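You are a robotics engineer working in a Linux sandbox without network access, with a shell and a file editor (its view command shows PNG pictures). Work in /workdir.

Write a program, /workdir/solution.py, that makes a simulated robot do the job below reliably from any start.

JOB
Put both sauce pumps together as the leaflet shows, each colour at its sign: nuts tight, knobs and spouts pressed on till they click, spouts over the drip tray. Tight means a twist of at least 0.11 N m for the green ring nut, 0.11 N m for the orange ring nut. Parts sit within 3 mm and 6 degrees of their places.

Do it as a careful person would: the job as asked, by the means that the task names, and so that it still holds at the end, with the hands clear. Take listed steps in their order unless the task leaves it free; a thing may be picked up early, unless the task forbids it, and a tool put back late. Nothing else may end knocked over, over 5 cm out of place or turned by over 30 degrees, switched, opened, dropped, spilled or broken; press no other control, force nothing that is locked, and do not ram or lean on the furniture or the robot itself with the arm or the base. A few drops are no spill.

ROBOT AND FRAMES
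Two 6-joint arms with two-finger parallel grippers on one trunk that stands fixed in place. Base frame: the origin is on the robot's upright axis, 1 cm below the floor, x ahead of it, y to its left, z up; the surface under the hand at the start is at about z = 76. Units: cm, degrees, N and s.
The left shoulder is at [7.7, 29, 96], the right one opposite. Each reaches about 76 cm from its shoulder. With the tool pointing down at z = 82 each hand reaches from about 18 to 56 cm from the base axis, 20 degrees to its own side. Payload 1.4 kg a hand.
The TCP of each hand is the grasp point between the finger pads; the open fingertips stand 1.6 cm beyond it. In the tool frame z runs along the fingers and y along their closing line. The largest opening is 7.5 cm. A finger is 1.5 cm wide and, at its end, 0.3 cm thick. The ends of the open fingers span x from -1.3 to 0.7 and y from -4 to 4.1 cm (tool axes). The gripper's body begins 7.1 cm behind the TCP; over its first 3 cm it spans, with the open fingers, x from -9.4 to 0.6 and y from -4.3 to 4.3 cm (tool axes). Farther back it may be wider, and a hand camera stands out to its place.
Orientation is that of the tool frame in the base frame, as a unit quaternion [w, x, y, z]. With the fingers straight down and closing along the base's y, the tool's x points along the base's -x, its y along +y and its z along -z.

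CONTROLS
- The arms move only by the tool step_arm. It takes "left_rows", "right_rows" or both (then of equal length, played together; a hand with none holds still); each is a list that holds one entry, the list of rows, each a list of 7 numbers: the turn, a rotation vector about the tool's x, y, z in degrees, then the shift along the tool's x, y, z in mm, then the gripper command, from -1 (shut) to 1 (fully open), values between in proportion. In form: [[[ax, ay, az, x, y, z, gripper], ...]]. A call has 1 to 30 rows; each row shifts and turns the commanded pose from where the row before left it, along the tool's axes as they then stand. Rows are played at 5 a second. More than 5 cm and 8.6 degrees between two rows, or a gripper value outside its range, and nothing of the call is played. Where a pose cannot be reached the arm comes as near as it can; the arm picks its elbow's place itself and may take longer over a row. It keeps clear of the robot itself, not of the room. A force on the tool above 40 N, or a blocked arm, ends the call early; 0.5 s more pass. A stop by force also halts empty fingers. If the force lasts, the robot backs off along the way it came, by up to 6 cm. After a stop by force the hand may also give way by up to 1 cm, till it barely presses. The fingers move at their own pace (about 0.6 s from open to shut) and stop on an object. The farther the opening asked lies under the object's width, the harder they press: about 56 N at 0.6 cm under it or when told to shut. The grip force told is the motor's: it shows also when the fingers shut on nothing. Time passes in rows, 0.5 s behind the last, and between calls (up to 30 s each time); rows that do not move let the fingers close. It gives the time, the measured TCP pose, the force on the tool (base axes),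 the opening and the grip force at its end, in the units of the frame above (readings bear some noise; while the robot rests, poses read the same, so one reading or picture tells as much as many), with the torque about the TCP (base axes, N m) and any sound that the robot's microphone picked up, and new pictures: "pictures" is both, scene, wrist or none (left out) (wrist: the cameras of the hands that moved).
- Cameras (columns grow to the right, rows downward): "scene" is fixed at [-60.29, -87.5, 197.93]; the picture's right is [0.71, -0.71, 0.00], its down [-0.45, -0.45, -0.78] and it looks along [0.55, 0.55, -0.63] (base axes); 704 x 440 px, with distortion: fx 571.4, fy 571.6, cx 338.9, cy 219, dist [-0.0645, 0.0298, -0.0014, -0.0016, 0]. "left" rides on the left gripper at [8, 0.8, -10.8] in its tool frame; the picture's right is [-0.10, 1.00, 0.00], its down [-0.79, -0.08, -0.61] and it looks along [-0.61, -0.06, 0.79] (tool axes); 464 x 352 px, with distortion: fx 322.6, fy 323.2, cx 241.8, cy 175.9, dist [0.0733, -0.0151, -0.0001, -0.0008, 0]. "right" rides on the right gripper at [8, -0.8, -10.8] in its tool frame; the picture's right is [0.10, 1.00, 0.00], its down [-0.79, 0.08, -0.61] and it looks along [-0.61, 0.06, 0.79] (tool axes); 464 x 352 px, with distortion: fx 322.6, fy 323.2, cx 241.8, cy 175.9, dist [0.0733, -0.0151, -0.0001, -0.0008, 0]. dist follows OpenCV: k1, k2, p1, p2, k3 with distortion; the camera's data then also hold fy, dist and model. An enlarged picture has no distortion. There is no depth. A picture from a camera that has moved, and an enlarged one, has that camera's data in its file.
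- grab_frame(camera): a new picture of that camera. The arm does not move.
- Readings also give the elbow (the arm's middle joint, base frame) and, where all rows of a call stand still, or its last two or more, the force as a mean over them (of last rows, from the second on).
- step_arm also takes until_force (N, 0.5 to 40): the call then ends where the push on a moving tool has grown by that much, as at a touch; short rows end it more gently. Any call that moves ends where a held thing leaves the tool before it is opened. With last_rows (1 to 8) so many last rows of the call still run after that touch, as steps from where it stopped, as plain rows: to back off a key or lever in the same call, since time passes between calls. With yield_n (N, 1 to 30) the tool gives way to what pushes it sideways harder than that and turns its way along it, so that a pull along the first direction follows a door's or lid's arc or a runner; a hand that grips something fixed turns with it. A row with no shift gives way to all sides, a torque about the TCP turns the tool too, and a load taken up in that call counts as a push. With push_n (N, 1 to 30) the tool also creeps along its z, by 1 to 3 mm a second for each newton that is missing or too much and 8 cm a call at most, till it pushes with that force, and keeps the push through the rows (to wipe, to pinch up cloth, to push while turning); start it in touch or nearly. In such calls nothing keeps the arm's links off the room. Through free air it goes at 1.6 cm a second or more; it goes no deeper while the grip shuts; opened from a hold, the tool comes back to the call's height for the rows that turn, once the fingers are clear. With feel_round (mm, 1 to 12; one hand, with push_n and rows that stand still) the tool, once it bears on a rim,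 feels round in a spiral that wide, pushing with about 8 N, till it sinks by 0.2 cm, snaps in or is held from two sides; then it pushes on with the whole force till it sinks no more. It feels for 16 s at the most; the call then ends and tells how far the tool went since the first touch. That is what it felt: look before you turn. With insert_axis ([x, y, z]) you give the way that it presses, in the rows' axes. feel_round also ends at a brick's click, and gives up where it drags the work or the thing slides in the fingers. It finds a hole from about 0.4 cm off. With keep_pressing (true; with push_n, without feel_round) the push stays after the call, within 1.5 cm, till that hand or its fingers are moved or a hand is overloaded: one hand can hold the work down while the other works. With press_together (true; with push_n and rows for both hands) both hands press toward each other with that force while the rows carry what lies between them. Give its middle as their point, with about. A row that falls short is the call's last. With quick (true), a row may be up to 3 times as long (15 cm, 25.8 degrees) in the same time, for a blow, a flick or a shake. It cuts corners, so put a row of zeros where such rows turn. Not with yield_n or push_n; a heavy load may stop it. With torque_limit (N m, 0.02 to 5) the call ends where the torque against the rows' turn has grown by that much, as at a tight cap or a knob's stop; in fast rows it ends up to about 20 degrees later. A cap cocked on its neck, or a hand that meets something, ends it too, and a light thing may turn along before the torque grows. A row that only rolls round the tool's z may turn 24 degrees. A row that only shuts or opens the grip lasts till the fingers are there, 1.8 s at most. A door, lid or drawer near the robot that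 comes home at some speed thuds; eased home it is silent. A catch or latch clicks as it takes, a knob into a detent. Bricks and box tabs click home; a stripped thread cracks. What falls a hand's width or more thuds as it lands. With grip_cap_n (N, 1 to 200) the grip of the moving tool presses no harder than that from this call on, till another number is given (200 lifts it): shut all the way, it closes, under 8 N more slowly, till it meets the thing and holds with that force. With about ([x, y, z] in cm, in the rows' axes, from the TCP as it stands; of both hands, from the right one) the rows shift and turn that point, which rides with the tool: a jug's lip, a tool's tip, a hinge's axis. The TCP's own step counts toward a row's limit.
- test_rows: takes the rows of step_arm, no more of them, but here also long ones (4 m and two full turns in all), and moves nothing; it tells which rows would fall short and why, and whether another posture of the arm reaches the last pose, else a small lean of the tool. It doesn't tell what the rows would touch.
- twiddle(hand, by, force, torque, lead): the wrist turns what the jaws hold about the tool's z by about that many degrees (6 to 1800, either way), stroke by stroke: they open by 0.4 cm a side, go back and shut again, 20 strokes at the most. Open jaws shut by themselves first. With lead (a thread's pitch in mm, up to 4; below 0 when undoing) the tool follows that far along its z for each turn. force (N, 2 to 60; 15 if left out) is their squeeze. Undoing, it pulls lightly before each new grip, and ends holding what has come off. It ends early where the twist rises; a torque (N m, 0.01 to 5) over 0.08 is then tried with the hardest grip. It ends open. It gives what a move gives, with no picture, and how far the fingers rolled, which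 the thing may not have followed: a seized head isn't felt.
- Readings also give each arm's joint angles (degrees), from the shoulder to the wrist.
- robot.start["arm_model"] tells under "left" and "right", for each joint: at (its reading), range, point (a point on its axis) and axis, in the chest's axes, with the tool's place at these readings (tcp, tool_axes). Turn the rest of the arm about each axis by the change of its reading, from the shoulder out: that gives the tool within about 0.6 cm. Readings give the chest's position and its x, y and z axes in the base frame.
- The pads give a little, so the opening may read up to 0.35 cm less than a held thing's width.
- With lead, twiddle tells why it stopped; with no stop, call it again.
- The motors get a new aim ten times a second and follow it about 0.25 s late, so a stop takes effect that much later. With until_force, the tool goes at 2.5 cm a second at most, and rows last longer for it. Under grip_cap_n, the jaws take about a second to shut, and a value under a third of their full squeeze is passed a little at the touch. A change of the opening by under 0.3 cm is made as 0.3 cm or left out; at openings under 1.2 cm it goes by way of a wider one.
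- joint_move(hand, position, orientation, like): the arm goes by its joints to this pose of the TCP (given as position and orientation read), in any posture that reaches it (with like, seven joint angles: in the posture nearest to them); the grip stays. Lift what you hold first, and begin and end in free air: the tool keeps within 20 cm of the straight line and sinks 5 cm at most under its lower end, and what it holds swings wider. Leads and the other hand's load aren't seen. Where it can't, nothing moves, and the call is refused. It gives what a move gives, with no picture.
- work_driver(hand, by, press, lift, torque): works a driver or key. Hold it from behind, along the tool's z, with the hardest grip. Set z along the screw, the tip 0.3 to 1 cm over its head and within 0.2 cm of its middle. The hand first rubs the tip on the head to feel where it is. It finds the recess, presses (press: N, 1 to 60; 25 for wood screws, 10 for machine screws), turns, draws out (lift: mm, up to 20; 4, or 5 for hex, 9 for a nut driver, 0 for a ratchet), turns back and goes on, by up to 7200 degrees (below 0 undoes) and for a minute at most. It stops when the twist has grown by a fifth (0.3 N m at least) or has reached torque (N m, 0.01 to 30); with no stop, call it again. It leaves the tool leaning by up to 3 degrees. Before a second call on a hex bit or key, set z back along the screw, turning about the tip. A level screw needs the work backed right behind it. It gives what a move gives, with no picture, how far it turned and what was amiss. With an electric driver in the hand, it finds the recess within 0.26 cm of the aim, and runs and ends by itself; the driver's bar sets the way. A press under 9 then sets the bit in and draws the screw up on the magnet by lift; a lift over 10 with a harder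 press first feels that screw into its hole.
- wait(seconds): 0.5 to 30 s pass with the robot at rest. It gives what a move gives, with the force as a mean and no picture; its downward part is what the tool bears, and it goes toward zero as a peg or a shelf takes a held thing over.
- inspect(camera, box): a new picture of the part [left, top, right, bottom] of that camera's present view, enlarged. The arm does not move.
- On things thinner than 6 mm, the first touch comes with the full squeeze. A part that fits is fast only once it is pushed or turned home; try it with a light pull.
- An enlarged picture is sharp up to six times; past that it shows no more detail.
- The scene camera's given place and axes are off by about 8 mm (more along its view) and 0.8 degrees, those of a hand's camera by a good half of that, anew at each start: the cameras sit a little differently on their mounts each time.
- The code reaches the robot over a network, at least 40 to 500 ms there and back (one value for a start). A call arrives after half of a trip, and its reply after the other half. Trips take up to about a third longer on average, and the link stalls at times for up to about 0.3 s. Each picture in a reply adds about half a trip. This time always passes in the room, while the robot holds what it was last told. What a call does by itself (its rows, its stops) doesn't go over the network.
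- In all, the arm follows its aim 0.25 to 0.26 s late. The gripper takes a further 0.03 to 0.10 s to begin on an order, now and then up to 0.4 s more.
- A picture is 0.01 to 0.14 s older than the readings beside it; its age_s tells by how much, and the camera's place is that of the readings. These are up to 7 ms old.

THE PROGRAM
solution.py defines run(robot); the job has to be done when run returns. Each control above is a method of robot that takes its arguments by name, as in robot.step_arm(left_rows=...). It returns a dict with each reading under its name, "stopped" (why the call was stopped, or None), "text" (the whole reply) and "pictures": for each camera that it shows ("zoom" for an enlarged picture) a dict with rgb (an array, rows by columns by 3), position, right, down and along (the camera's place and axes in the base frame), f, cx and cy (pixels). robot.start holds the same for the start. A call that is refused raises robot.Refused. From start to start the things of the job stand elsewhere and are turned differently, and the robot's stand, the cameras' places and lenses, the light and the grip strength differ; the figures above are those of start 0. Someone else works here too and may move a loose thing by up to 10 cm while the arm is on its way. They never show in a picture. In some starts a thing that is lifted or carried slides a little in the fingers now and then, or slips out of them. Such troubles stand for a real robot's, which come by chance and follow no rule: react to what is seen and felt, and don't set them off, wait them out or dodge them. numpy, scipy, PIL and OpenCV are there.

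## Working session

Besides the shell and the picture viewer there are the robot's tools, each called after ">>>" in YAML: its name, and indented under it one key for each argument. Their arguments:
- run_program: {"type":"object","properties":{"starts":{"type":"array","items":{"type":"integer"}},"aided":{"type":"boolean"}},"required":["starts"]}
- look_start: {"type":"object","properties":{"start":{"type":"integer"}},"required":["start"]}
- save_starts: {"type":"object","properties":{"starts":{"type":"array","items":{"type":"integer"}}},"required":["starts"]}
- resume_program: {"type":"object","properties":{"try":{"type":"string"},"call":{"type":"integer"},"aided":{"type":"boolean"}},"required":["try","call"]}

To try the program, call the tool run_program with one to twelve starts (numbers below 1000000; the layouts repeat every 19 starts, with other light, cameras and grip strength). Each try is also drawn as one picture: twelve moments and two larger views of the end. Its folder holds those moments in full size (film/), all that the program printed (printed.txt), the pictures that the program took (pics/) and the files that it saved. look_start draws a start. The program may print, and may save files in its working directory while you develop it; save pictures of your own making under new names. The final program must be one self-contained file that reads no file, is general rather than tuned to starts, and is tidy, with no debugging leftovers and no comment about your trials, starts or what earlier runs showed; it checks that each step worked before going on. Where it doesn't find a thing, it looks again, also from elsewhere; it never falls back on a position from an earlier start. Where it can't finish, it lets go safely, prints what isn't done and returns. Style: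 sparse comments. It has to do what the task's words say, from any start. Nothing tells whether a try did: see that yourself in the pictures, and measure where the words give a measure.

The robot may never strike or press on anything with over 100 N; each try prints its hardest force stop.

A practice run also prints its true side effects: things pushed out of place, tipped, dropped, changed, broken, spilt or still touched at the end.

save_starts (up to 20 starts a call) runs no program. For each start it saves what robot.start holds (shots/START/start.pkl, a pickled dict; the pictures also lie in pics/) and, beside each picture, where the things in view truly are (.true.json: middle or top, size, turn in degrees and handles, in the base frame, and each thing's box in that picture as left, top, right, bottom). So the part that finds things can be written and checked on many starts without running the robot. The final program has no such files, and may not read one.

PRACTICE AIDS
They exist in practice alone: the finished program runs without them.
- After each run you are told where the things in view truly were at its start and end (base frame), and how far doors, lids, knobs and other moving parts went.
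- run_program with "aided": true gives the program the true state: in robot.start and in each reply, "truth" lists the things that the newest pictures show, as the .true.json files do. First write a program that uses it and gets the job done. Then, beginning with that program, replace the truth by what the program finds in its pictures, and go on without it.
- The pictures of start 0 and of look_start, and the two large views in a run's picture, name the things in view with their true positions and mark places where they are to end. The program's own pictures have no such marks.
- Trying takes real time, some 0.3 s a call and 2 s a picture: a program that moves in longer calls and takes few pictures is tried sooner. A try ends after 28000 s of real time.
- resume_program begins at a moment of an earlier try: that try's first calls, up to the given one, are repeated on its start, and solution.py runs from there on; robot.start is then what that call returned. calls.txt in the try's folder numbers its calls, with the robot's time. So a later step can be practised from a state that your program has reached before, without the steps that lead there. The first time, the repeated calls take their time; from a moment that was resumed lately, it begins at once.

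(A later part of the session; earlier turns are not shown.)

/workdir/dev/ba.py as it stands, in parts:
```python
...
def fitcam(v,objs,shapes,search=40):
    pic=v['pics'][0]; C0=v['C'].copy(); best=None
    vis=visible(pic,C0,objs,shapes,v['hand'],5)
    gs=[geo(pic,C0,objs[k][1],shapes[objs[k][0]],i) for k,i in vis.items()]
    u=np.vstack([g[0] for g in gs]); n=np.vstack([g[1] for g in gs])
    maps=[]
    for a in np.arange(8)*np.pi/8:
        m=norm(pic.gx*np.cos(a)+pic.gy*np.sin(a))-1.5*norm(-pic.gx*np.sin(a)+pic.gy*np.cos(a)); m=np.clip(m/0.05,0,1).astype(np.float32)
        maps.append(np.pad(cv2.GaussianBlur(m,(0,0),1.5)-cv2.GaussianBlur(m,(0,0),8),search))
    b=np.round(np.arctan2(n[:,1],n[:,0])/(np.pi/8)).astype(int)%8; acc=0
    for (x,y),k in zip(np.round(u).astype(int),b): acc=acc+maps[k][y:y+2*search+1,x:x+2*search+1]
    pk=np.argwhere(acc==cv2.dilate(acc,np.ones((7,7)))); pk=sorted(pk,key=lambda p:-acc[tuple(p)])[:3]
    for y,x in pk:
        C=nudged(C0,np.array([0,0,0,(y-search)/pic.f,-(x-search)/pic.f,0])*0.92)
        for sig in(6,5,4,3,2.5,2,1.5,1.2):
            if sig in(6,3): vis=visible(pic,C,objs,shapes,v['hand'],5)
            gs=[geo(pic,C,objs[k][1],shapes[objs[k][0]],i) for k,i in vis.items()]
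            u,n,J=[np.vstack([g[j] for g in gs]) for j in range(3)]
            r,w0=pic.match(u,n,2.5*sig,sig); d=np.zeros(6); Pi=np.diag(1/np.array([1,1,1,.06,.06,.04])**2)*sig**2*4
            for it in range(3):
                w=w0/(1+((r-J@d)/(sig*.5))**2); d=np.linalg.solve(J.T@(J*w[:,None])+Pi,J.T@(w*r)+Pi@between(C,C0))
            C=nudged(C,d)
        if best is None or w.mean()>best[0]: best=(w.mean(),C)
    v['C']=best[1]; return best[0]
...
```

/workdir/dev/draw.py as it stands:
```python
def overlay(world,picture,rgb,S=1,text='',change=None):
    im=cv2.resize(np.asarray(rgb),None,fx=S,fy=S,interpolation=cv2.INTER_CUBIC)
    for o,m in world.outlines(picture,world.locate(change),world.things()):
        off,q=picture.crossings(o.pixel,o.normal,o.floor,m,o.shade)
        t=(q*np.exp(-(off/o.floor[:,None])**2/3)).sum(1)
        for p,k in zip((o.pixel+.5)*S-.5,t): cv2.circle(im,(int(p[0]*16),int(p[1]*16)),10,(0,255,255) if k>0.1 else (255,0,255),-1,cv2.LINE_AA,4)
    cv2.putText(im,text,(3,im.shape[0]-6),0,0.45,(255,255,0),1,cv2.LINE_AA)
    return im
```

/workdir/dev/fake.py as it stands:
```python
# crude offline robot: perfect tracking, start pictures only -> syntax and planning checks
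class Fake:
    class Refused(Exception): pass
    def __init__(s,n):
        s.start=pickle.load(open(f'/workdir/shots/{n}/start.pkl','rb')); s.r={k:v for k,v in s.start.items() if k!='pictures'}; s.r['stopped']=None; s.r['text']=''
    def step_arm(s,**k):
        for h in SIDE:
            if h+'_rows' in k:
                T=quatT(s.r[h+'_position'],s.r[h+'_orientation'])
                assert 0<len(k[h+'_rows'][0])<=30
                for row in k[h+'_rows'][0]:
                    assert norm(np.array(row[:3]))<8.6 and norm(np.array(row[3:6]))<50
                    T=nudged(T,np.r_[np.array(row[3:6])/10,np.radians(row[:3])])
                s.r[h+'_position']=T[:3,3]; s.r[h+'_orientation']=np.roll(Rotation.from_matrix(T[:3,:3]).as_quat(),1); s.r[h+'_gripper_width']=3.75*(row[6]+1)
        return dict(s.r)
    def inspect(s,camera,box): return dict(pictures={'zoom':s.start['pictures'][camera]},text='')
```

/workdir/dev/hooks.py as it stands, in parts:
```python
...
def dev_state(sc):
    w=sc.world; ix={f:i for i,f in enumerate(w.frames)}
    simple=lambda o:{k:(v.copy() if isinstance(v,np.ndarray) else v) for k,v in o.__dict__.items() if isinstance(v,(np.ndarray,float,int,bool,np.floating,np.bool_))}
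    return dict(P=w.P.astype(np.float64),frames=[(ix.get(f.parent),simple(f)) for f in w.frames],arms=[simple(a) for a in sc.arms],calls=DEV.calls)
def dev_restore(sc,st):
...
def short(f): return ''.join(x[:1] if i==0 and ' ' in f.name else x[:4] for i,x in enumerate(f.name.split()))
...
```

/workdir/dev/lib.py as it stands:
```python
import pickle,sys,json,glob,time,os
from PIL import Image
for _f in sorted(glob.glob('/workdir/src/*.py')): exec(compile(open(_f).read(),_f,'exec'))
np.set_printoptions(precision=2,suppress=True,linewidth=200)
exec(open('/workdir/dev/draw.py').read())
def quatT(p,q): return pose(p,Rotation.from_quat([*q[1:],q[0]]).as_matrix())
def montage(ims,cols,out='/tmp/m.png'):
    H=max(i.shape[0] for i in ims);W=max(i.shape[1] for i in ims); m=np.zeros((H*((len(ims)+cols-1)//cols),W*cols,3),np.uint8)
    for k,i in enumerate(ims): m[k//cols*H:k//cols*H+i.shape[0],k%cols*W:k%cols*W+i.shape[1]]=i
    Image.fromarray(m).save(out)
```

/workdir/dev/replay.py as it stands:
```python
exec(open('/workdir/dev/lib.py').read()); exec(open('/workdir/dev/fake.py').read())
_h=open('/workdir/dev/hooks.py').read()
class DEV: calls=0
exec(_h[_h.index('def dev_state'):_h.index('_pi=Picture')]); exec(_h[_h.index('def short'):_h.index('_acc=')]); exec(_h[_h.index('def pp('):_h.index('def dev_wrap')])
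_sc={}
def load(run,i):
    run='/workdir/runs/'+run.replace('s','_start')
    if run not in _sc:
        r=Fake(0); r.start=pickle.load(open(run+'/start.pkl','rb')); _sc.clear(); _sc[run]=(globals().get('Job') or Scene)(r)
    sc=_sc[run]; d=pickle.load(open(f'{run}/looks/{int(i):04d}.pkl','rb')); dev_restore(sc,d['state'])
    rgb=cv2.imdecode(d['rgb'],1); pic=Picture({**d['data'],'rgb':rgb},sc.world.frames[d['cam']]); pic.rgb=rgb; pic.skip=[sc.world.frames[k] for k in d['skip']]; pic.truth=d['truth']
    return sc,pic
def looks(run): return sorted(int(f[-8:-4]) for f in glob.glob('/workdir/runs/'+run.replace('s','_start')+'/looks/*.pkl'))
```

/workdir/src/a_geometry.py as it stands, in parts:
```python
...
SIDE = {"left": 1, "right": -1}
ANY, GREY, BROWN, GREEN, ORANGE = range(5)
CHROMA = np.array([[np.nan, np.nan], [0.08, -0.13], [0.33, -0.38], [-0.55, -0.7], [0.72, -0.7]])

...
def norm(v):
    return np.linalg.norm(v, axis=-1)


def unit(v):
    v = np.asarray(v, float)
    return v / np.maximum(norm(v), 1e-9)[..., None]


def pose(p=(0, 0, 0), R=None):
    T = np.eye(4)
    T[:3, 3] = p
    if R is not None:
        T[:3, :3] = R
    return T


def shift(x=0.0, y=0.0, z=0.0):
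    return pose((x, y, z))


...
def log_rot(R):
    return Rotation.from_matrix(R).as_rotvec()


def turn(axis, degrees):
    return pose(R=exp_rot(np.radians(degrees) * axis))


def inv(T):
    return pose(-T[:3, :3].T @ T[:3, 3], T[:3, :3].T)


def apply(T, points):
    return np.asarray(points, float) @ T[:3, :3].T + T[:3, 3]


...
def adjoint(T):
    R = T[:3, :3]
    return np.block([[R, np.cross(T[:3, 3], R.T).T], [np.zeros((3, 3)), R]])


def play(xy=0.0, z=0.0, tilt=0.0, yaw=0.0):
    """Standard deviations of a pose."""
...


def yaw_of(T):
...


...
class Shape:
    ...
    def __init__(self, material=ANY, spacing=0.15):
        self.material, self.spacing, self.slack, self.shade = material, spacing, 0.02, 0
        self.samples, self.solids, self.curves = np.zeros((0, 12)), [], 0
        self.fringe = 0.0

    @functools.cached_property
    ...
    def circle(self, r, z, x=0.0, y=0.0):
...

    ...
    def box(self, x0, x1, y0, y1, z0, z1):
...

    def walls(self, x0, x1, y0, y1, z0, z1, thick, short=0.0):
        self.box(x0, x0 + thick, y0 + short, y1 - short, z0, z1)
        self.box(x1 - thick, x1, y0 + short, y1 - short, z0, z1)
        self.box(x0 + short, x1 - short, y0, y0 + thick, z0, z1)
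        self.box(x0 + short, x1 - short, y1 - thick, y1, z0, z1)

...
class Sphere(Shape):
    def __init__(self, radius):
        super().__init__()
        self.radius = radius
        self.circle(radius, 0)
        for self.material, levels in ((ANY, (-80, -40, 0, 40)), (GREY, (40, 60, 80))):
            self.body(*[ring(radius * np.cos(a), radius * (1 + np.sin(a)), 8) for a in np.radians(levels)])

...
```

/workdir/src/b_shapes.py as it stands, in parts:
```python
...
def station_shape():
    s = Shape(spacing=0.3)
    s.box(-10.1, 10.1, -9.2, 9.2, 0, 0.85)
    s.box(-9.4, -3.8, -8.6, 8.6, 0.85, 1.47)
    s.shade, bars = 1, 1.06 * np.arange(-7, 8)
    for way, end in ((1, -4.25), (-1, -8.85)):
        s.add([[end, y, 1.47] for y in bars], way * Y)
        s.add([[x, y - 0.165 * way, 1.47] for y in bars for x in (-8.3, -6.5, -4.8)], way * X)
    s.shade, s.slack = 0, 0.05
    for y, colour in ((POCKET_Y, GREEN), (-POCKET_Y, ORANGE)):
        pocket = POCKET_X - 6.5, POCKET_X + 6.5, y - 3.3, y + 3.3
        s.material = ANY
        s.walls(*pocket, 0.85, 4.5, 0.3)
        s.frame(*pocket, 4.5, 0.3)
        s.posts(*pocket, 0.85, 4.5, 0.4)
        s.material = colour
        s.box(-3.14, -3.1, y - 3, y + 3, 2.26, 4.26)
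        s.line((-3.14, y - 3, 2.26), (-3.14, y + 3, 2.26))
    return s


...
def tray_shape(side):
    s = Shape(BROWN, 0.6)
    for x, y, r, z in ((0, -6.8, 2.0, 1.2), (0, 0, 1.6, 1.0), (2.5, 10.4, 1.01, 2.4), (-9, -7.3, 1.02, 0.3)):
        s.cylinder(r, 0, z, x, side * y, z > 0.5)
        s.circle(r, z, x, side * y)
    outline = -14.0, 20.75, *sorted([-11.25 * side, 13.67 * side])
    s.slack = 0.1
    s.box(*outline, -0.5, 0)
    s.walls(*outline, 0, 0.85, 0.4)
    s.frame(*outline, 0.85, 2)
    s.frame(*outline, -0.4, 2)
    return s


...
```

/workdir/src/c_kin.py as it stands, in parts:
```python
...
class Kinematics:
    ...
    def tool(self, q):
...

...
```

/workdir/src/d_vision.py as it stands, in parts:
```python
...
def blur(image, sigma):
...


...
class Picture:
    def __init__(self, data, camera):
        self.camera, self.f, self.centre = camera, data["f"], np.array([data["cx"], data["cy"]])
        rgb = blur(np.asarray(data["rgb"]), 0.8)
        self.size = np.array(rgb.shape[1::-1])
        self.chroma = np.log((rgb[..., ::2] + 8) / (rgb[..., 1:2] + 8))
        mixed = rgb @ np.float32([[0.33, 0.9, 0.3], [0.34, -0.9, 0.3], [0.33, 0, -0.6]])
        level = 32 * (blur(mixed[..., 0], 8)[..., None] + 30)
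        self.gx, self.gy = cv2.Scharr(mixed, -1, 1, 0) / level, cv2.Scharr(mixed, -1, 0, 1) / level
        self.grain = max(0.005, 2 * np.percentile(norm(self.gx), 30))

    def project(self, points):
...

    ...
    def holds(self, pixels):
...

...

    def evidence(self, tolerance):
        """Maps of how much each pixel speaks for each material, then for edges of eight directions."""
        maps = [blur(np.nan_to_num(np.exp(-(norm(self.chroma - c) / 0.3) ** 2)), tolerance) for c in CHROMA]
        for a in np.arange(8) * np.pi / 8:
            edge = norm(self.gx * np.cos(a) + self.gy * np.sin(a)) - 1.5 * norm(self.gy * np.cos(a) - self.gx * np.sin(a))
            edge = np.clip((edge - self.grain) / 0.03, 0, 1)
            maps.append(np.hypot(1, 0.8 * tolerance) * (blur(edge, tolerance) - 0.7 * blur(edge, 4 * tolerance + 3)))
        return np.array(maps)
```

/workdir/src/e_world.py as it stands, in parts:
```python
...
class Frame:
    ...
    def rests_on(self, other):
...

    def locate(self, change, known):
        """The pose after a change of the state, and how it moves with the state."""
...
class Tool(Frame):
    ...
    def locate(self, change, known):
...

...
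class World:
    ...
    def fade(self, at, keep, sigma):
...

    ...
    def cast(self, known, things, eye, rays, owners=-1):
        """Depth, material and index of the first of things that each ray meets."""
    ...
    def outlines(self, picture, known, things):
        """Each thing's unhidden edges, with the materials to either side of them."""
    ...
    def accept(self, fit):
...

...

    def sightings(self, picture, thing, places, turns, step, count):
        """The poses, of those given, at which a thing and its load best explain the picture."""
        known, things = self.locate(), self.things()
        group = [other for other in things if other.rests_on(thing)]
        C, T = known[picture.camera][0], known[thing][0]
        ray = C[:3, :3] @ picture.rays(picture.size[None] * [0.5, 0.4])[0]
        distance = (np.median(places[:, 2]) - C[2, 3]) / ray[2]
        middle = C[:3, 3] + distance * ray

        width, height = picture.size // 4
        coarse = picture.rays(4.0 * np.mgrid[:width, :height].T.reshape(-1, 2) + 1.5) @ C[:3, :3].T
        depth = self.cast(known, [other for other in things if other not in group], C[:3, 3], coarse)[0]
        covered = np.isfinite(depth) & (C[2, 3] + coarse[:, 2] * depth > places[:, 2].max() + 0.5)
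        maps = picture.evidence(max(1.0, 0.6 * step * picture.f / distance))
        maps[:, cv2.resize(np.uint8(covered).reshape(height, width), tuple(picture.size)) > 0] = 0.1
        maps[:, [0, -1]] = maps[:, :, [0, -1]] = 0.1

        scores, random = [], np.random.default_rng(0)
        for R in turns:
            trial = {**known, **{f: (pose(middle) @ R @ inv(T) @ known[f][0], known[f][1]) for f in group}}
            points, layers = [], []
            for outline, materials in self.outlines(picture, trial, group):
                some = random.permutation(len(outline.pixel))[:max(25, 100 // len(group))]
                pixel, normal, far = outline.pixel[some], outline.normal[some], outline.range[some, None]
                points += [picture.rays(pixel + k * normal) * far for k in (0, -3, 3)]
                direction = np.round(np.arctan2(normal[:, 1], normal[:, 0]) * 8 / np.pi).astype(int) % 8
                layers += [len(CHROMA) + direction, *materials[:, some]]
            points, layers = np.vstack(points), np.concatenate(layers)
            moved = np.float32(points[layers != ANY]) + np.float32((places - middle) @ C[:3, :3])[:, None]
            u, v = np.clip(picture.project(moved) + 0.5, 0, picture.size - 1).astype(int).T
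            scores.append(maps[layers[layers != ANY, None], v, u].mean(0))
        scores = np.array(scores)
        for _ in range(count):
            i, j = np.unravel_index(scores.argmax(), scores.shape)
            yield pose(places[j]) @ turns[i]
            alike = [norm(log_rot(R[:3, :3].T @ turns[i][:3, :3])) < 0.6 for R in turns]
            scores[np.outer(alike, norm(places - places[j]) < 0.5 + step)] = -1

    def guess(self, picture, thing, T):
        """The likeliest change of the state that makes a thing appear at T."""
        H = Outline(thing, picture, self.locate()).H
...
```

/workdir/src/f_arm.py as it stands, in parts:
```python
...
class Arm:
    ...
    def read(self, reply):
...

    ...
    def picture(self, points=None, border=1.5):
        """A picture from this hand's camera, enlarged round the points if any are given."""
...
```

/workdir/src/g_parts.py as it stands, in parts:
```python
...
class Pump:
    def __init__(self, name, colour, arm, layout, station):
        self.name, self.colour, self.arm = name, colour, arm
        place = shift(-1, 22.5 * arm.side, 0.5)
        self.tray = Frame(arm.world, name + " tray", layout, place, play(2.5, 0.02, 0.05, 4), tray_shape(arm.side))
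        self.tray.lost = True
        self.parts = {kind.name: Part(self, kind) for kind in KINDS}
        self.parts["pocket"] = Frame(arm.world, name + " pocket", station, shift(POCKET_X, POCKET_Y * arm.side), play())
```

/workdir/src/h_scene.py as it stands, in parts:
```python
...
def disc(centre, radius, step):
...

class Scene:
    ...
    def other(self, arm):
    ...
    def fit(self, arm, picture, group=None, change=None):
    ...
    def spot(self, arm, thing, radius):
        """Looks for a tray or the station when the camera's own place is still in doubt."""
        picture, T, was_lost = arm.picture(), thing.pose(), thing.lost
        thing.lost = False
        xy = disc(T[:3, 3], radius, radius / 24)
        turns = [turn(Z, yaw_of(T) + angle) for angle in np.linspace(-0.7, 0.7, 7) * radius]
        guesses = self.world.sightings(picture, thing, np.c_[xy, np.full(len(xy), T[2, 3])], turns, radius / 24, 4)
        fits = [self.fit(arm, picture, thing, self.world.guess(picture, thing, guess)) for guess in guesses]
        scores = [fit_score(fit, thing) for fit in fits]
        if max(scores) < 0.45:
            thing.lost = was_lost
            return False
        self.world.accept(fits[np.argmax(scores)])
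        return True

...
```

View /tmp/m.png

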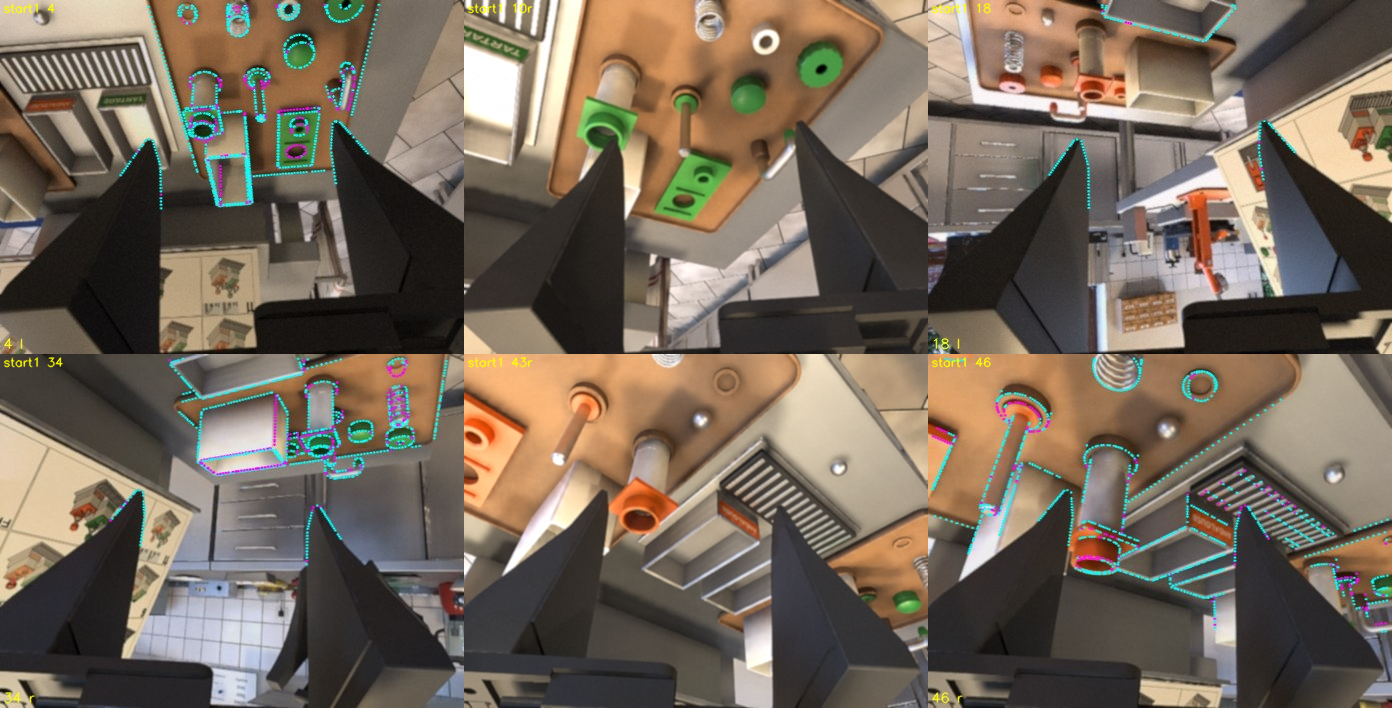

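```bash
cd /workdir && cat > /tmp/a.py <<'E'
exec(open('/workdir/dev/replay.py').read())
ims=[]
for i in (43,44,46,47):
    sc,pic=load('007s1',i); w=sc.world; a=sc.arms[1]
    ims.append(overlay(w,pic,pic.rgb,1,f'{i} before'))
    print(i,np.degrees(a.tool.bias),np.degrees(a.tool.drift), np.degrees(np.sqrt(np.diag(w.P)[a.tool.drift_at])))
    ball=sc.pumps[1].parts['ball']
    f=w.fit(pic,pic.skip); print(np.degrees(f.change[a.tool.at]+f.change[a.tool.drift_at]),f.change[a.camera.at],{short(k):round(v,2) for k,v in f.support.items()})
    ims.append(overlay(w,pic,pic.rgb,1,f'{i} after',f.change))
    w.fade(a.tool.drift_at,1,np.radians([1.0]*6))
    f=w.fit(pic,pic.skip); print(np.degrees(f.change[a.tool.at]+f.change[a.tool.drift_at]),{short(k):round(v,2) for k,v in f.support.items()})
    ims.append(overlay(w,pic,pic.rgb,1,f'{i} loose',f.change))
montage(ims[:9],3)
E
python3 /tmp/a.py | sed 's/np.float64//g'
```

```text
43 [-0.92 -0.    0.17  1.27 -1.11 -0.4 ] [-0.14  0.07  0.06  0.07 -0.15 -0.09] [0.28 0.28 0.29 0.29 0.28 0.28]
[ 0.07 -0.07  0.03 -0.23  0.38  0.05] [ 0.01  0.01 -0.01  0.   -0.   -0.  ] {'rfing': (0.81), 'stat': (0.73), 'gtray': (0.73), 'gjar': (0.65), 'gball': (0.14), 'gspri': (0.56), 'gknob': (0.76), 'gspou': (0.44), 'otray': (0.73), 'ojar': (0.69), 'olid': (0.4), 'obarr': (0.57), 'oball': (0.69), 'ospri': (0.7), 'opist': (0.63)}
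[ 0.08 -0.07  0.03 -0.23  0.39  0.05] {'rfing': (0.81), 'stat': (0.73), 'gtray': (0.73), 'gjar': (0.64), 'gball': (0.14), 'gspri': (0.56), 'gknob': (0.76), 'gspou': (0.45), 'otray': (0.73), 'ojar': (0.69), 'olid': (0.39), 'obarr': (0.57), 'oball': (0.69), 'ospri': (0.7), 'opist': (0.63)}
44 [-1.   -0.06  0.27  1.18 -0.97 -0.32] [ 0.02  0.05 -0.   -0.08  0.09 -0.11] [0.15 0.17 0.19 0.17 0.15 0.16]
[-0.02 -0.01  0.02 -0.04  0.01 -0.03] [-0.  0.  0.  0.  0.  0.] {'otray': (0.74), 'oball': (0.53)}
[-0.64  0.    0.07 -0.11  0.67  1.32] {'otray': (0.71), 'oball': (0.59)}
46 [-1.02 -0.08  0.29  1.15 -0.95 -0.34] [ 0.01  0.03 -0.   -0.04  0.04 -0.06] [0.27 0.28 0.28 0.28 0.27 0.28]
[ 0.03  0.16 -0.07  0.12  0.01 -0.12] [ 0.   -0.   -0.01 -0.   -0.   -0.  ] {'rfing': (0.81), 'stat': (0.75), 'gtray': (0.57), 'gjar': (0.4), 'gbarr': (0.62), 'gpist': (0.46), 'gknob': (0.69), 'gspou': (0.27), 'otray': (0.72), 'ojar': (0.78), 'olid': (0.47), 'obarr': (0.72), 'oball': (0.63), 'ospri': (0.83), 'opist': (0.62), 'oknob': (0.5)}
[-0.03  0.26 -0.1   0.07  0.09 -0.21] {'rfing': (0.81), 'stat': (0.74), 'gtray': (0.62), 'gjar': (0.39), 'gbarr': (0.62), 'gpist': (0.47), 'gknob': (0.68), 'gspou': (0.28), 'otray': (0.71), 'ojar': (0.77), 'olid': (0.45), 'obarr': (0.71), 'oball': (0.62), 'ospri': (0.83), 'opist': (0.64), 'oknob': (0.47)}
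47 [-0.99 -0.04  0.19  1.27 -0.96 -0.3 ] [ 0.01  0.15  0.02 -0.04  0.06 -0.23] [0.15 0.19 0.18 0.19 0.16 0.15]
[-0.01 -0.01  0.03 -0.03  0.   -0.02] [ 0. -0. -0. -0. -0. -0.] {'otray': (0.74), 'oball': (0.42), 'ospri': (0.61)}
[-0.9   0.52 -0.15 -0.49  1.14  1.07] {'otray': (0.73), 'oball': (0.67)}
```

View /tmp/m.png

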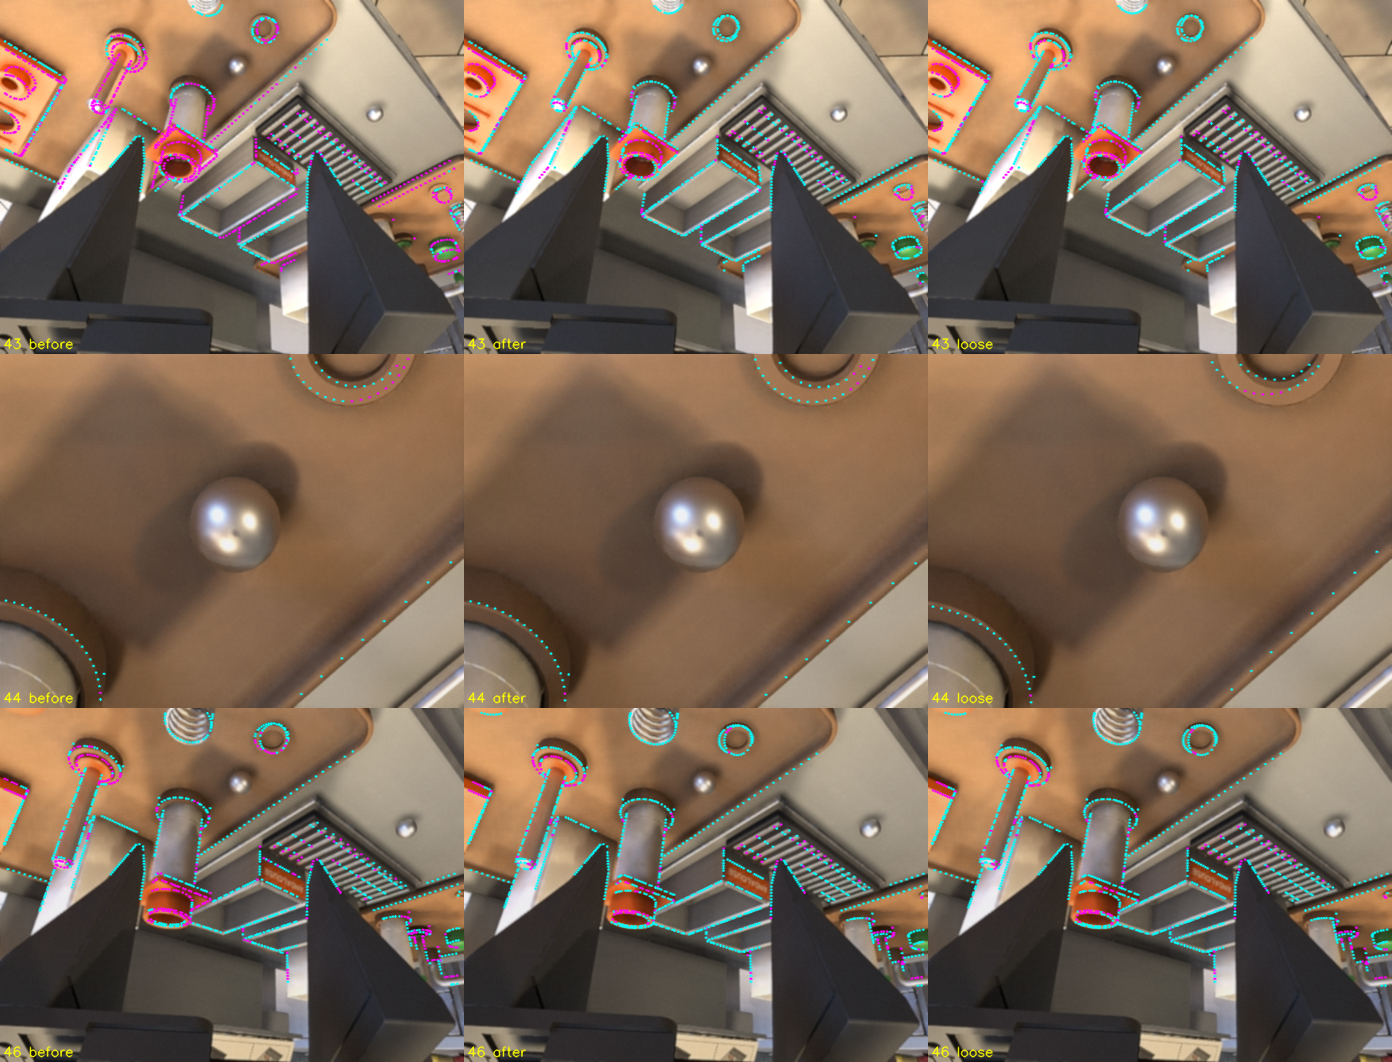

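```bash
cd /workdir && cat dev/fake.py && cat > /tmp/a.py <<'E'
exec(open('/workdir/dev/lib.py').read())
for n in range(8):
    st=pickle.load(open(f'/workdir/shots/{n}/start.pkl','rb'))
    tr={}
    for f in glob.glob(f'/workdir/shots/{n}/pics/*.true.json'):
        d=json.load(open(f)); d=d if isinstance(d,list) else d.get('things',d)
        for t in d: tr[t['name']+str(np.round(t.get('centre',[0]),0))]=t
    s=[t for t in tr.values() if t['name']=='sauce station']
    if n==0: print(json.dumps(list(tr.values())[:3]))
    if not s: print(n,'no station'); continue
    s=s[0]; S=pose([*s['centre'][:2],s['foot_top_z'][0]])@turn(Z,s['yaw']+90)
    out=[]
    for h,sg in SIDE.items():
        k=Kinematics(st,h); p=apply(S,(5.6,4.8*sg,0)); q=apply(S,(9.5,28.2*sg,0)); out.append((norm((p-k.shoulder)[:2]).round(1),norm((q-k.shoulder)[:2]).round(1)))
    print(n,S[:3,3],round(yaw_of(S)),k.shoulder,np.array(out).ravel())
E
python3 /tmp/a.py
```

```text
# crude offline robot: perfect tracking, start pictures only -> syntax and planning checks
class Fake:
    class Refused(Exception): pass
    def __init__(s,n):
        s.start=pickle.load(open(f'/workdir/shots/{n}/start.pkl','rb')); s.r={k:v for k,v in s.start.items() if k!='pictures'}; s.r['stopped']=None; s.r['text']=''
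    def step_arm(s,**k):
        for h in SIDE:
            if h+'_rows' in k:
                T=quatT(s.r[h+'_position'],s.r[h+'_orientation'])
                assert 0<len(k[h+'_rows'][0])<=30
                for row in k[h+'_rows'][0]:
                    assert norm(np.array(row[:3]))<8.6 and norm(np.array(row[3:6]))<50
                    T=nudged(T,np.r_[np.array(row[3:6])/10,np.radians(row[:3])])
                s.r[h+'_position']=T[:3,3]; s.r[h+'_orientation']=np.roll(Rotation.from_matrix(T[:3,:3]).as_quat(),1); s.r[h+'_gripper_width']=3.75*(row[6]+1)
        return dict(s.r)
    def inspect(s,camera,box): return dict(pictures={'zoom':s.start['pictures'][camera]},text='')
[{"name": "sauce station", "centre": [35.5, 2.5, 78.3], "size": [18.4, 20.2, 4.6], "yaw": -94.0, "tilt": 0, "foot_top_z": [76.0, 80.6], "box": [22, -12, 238, 187]}, {"name": "sauce jar", "centre": [46.8, 19.9, 80.7], "size": [5.6, 12.0, 8.5], "yaw": -92.0, "tilt": 0, "foot_top_z": [76.5, 85.0], "box": [285, 123, 356, 254]}, {"name": "green jar lid", "centre": [47.1, 30.4, 77.9], "size": [5.8, 12.2, 2.8], "yaw": -92.0, "tilt": 0, "foot_top_z": [76.5, 79.3], "box": [374, 120, 444, 202]}]
0 [35.5  2.5 76. ] -4 [  6. -30.  96.] [42.3 40.9 44.2 37.2]
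1 [45.5  3.3 74.8] -4 [  6. -30.  96.] [50.6 50.9 52.9 47.2]
2 [47.4  1.  74.8] 7 [  6. -30.  96.] [52.  47.4 54.6 54.4]
3 [38.2 17.4 75.1] 2 [  6. -30.  96.] [38.4 43.7 57.2 46.9]
4 [51.  15.2 74.6] 4 [  6. -30.  96.] [51.2 54.3 65.3 59.2]
5 [55.3 -2.  74.3] -5 [  6. -30.  96.] [61.8 61.4 59.  56.3]
6 [47.3 -6.  75.3] -7 [  6. -30.  96.] [57.2 54.9 49.9 47.6]
7 [50.7 -3.2 74.1] -4 [  6. -30.  96.] [58.2 56.4 54.4 52.2]
```

```bash
cd /workdir && cat > ed.py <<'E'
# usage inside python: from ed import sub; sub('f_arm', old, new)
import glob
def path(n): 
    g=glob.glob(f'/workdir/src/{n}*.py') or glob.glob(f'/workdir/dev/{n}*.py'); assert len(g)==1,g; return g[0]
def sub(n,old,new,count=1):
    p=path(n); s=open(p).read(); assert s.count(old)>=1 and (count!=1 or s.count(old)==1),(n,s.count(old),old[:60]); open(p,'w').write(s.replace(old,new))
def redo(n,name,new,cls=None):
    """replace a def (method or function) by name"""
    import ast
    p=path(n); s=open(p).read(); t=ast.parse(s); L=s.split('\n')
    scope=[c for c in t.body if isinstance(c,ast.ClassDef) and c.name==cls][0] if cls else t
    f=[x for x in ast.walk(scope) if isinstance(x,(ast.FunctionDef,ast.ClassDef)) and x.name==name]; assert len(f)==1,(name,len(f)); f=f[0]
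    a=min([f.lineno]+[d.lineno for d in f.decorator_list])-1
    L[a:f.end_lineno+(0 if new.strip() else 1)]=new.strip('\n').split('\n') if new.strip() else []; open(p,'w').write('\n'.join(L))
E
cat > /tmp/e.py <<'E'
import sys; sys.path.insert(0,'/workdir')
from ed import *
sub('a_g','''ANY, GREY, BROWN, GREEN, ORANGE = range(5)
CHROMA = np.array([[np.nan, np.nan], [0.08''','''ANY, SHINY, GREY, BROWN, GREEN, ORANGE = range(6)
CHROMA = np.array([[np.nan, np.nan], [np.nan, np.nan], [0.08''')
sub('a_g','(GREY, (40, 60, 80))','(SHINY, (40, 60, 80))')
sub('a_g','        self.fringe = 0.0\n','        self.fringe, self.floors = 0.0, []\n')
sub('a_g','''    def walls(self''','''    def floor(self, x0, x1, y0, y1, z0, z1):
        self.box(x0, x1, y0, y1, z0, z1)
        self.floors.append(((x0, y0), (x1, y1), z1))

    def walls(self''')
sub('b_s','s.box(-10.1, 10.1','s.floor(-10.1, 10.1'); sub('b_s','s.box(-9.4, -3.8','s.floor(-9.4, -3.8'); sub('b_s','s.box(*outline, -0.5','s.floor(*outline, -0.5')
sub('d_v','''        self.chroma = np.log''','''        self.whiteness = np.log(rgb.min(-1) + 20)
        self.chroma = np.log''')
sub('d_v','''        for a in np.arange(8)''','''        glints = np.clip(4 * (self.whiteness - blur(self.whiteness, 4)), 0, 1) * maps[GREY]
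        maps[SHINY] = blur(cv2.dilate(glints, np.ones((7, 7))), tolerance)
        for a in np.arange(8)''')
sub('d_v','''    def evidence(self''','''    def glitters(self, outline):
        """Whether polished metal shows inside an outline."""
        mask = cv2.fillConvexPoly(np.zeros(self.whiteness.shape, np.uint8), cv2.convexHull(np.int32(outline)), 1) > 0
        white, chroma = self.whiteness[mask], self.chroma[mask]
        usual, bright = np.percentile(white, [40, 96])
        return bright - usual > 0.25 and norm(chroma[white >= bright].mean(0)) < 0.25

    def evidence(self''')
redo('e_w','put','''
    def put(self, parent, T, sigma, about=np.eye(4)):
        self.parent, self.T = parent, T
        self.world.fade(self.at, 0, sigma, about)
''')
redo('e_w','loosen','''
    def loosen(self, sigma, about=np.eye(4)):
        self.world.fade(self.at, 1, sigma, about)
''')
redo('e_w','fade','''
    def fade(self, at, keep, sigma, about=np.eye(4)):
        self.P[at] *= keep
        self.P[:, at] *= keep
        self.P[at, at] += adjoint(about) * sigma ** 2 @ adjoint(about).T
''')
redo('e_w','floor','''
    def floor(self, xy):
        """The points on which a thing would stand at these places."""
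        points = np.c_[xy, np.full(len(xy), self.table.T[2, 3])]
        for thing in self.things():
            for low, high, height in thing.shape.floors:
                local = apply(inv(thing.pose()), points)[:, :2]
                points[((local > low) & (local < high)).all(1), 2] = thing.pose()[2, 3] + height
        return points
''')
redo('e_w','sightings','''
    def sightings(self, picture, thing, places, turns, step, count):
        """The poses, of those given, at which a thing and its load best explain the picture."""
        known, things = self.locate(), self.things()
        group = [other for other in things if other.rests_on(thing)]
        C, T = known[picture.camera][0], known[thing][0]
        ray = C[:3, :3] @ picture.rays(picture.size[None] * [0.5, 0.3])[0]
        distance = (np.median(places[:, 2]) - C[2, 3]) / min(ray[2], -0.3)
        middle = C[:3, 3] + distance * ray

        width, height = picture.size // 4
        coarse = picture.rays(4.0 * np.mgrid[:width, :height].T.reshape(-1, 2) + 1.5) @ C[:3, :3].T
        depth = self.cast(known, [other for other in things if other not in group], C[:3, 3], coarse)[0]
        covered = np.isfinite(depth) & (C[2, 3] + coarse[:, 2] * depth > places[:, 2].max() + 0.4)
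        maps = picture.evidence(max(1.0, 0.6 * step * picture.f / distance))
        maps[:, cv2.resize(np.uint8(covered).reshape(height, width), tuple(picture.size)) > 0] = 0.1
        maps[:, [0, -1]] = maps[:, :, [0, -1]] = 0.1

        scores, random = [], np.random.default_rng(0)
        for R in turns:
            trial = {**known, **{f: (pose(middle) @ R @ inv(T) @ known[f][0], known[f][1]) for f in group}}
            points, layers, number = [], [], max(25, 100 // len(group))
            for outline, _ in self.outlines(picture, trial, group):
                some = random.permutation(len(outline.pixel))[:number]
                direction = np.round(np.arctan2(*outline.normal[some, ::-1].T) * 8 / np.pi).astype(int) % 8
                rays = unit(apply(trial[outline.thing][0], random.choice(outline.thing.shape.cloud, len(some))) - C[:3, 3])
                depth, material, _ = self.cast(trial, group, C[:3, 3], rays)
                points += [picture.rays(outline.pixel[some]) * outline.range[some, None], rays @ C[:3, :3] * depth[:, None]]
                layers += [len(CHROMA) + direction, material]
            points, layers = np.vstack(points), np.concatenate(layers)
            moved = np.float32(points[layers != ANY]) + np.float32((places - middle) @ C[:3, :3])[:, None]
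            u, v = np.clip(picture.project(moved) + 0.5, 0, picture.size - 1).astype(int).T
            scores.append(maps[layers[layers != ANY, None], v, u].mean(0))
        scores, best = np.array(scores), []
        for _ in range(count):
            i, j = np.unravel_index(scores.argmax(), scores.shape)
            best.append((scores[i, j], pose(places[j]) @ turns[i]))
            alike = [norm(log_rot(R[:3, :3].T @ turns[i][:3, :3])) < 0.6 for R in turns]
            scores[np.outer(alike, norm(places - places[j]) < 0.8 + step)] = -1
        return best
''')
sub('g_p','shift(-1, 22.5 * arm.side, 0.5)','shift(-2.5, 22.5 * arm.side, 0.5)')
sub('g_p','play(2.5, 0.02, 0.05, 4)','play(2, 0.02, 0.05, 4)')
sub('h_s','for guess in guesses]','for _, guess in guesses]')
E
python3 /tmp/e.py && cat > /tmp/a.py <<'E'
exec(open('/workdir/dev/replay.py').read())
ims=[]
for run in ('007s0','007s1','007s2'):
  for i in looks(run):
    sc,pic=load(run,i); w=sc.world
    if i<35 or pic.f>400: continue
    for p in sc.pumps: p.parts['ball'].lost=True
    w.accept(w.fit(pic,pic.skip))
    ball=sc.pumps[1].parts['ball']; ball.lost=False; t=time.time()
    places=w.floor(disc(apply(sc.station.pose(),(-10,0,0)),30,0.2))
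    places=places[pic.holds(pic.project(apply(inv(pic.camera.pose()),places)))]
    S=w.sightings(pic,ball,places,[shift()],0.2,5); im=pic.rgb.copy()
    for s,T in S:
        u=pic.project(apply(inv(pic.camera.pose())@T,(0,0,.8))).astype(int); cv2.circle(im,tuple(u),14,(255,0,0),1); cv2.putText(im,f'{s:.2f}',tuple(u+[14,0]),0,0.45,(0,0,255),1,cv2.LINE_AA)
    print(run,i,len(places),time.time()-t); ims.append(im[:250])
montage(ims,3)
E
python3 /tmp/a.py
```

```text
007s0 36 41000 0.21550321578979492
007s0 39 34900 0.16633939743041992
007s0 43 44267 0.1721816062927246
007s0 46 40494 0.17673945426940918
007s1 36 39944 0.16306662559509277
007s1 39 32552 0.17462968826293945
007s1 43 41705 0.16395235061645508
007s1 46 38355 0.21088624000549316
007s2 36 44436 0.17594552040100098
007s2 39 36737 0.18558382987976074
007s2 43 37126 0.1600940227508545
007s2 46 27870 0.17103791236877441
```

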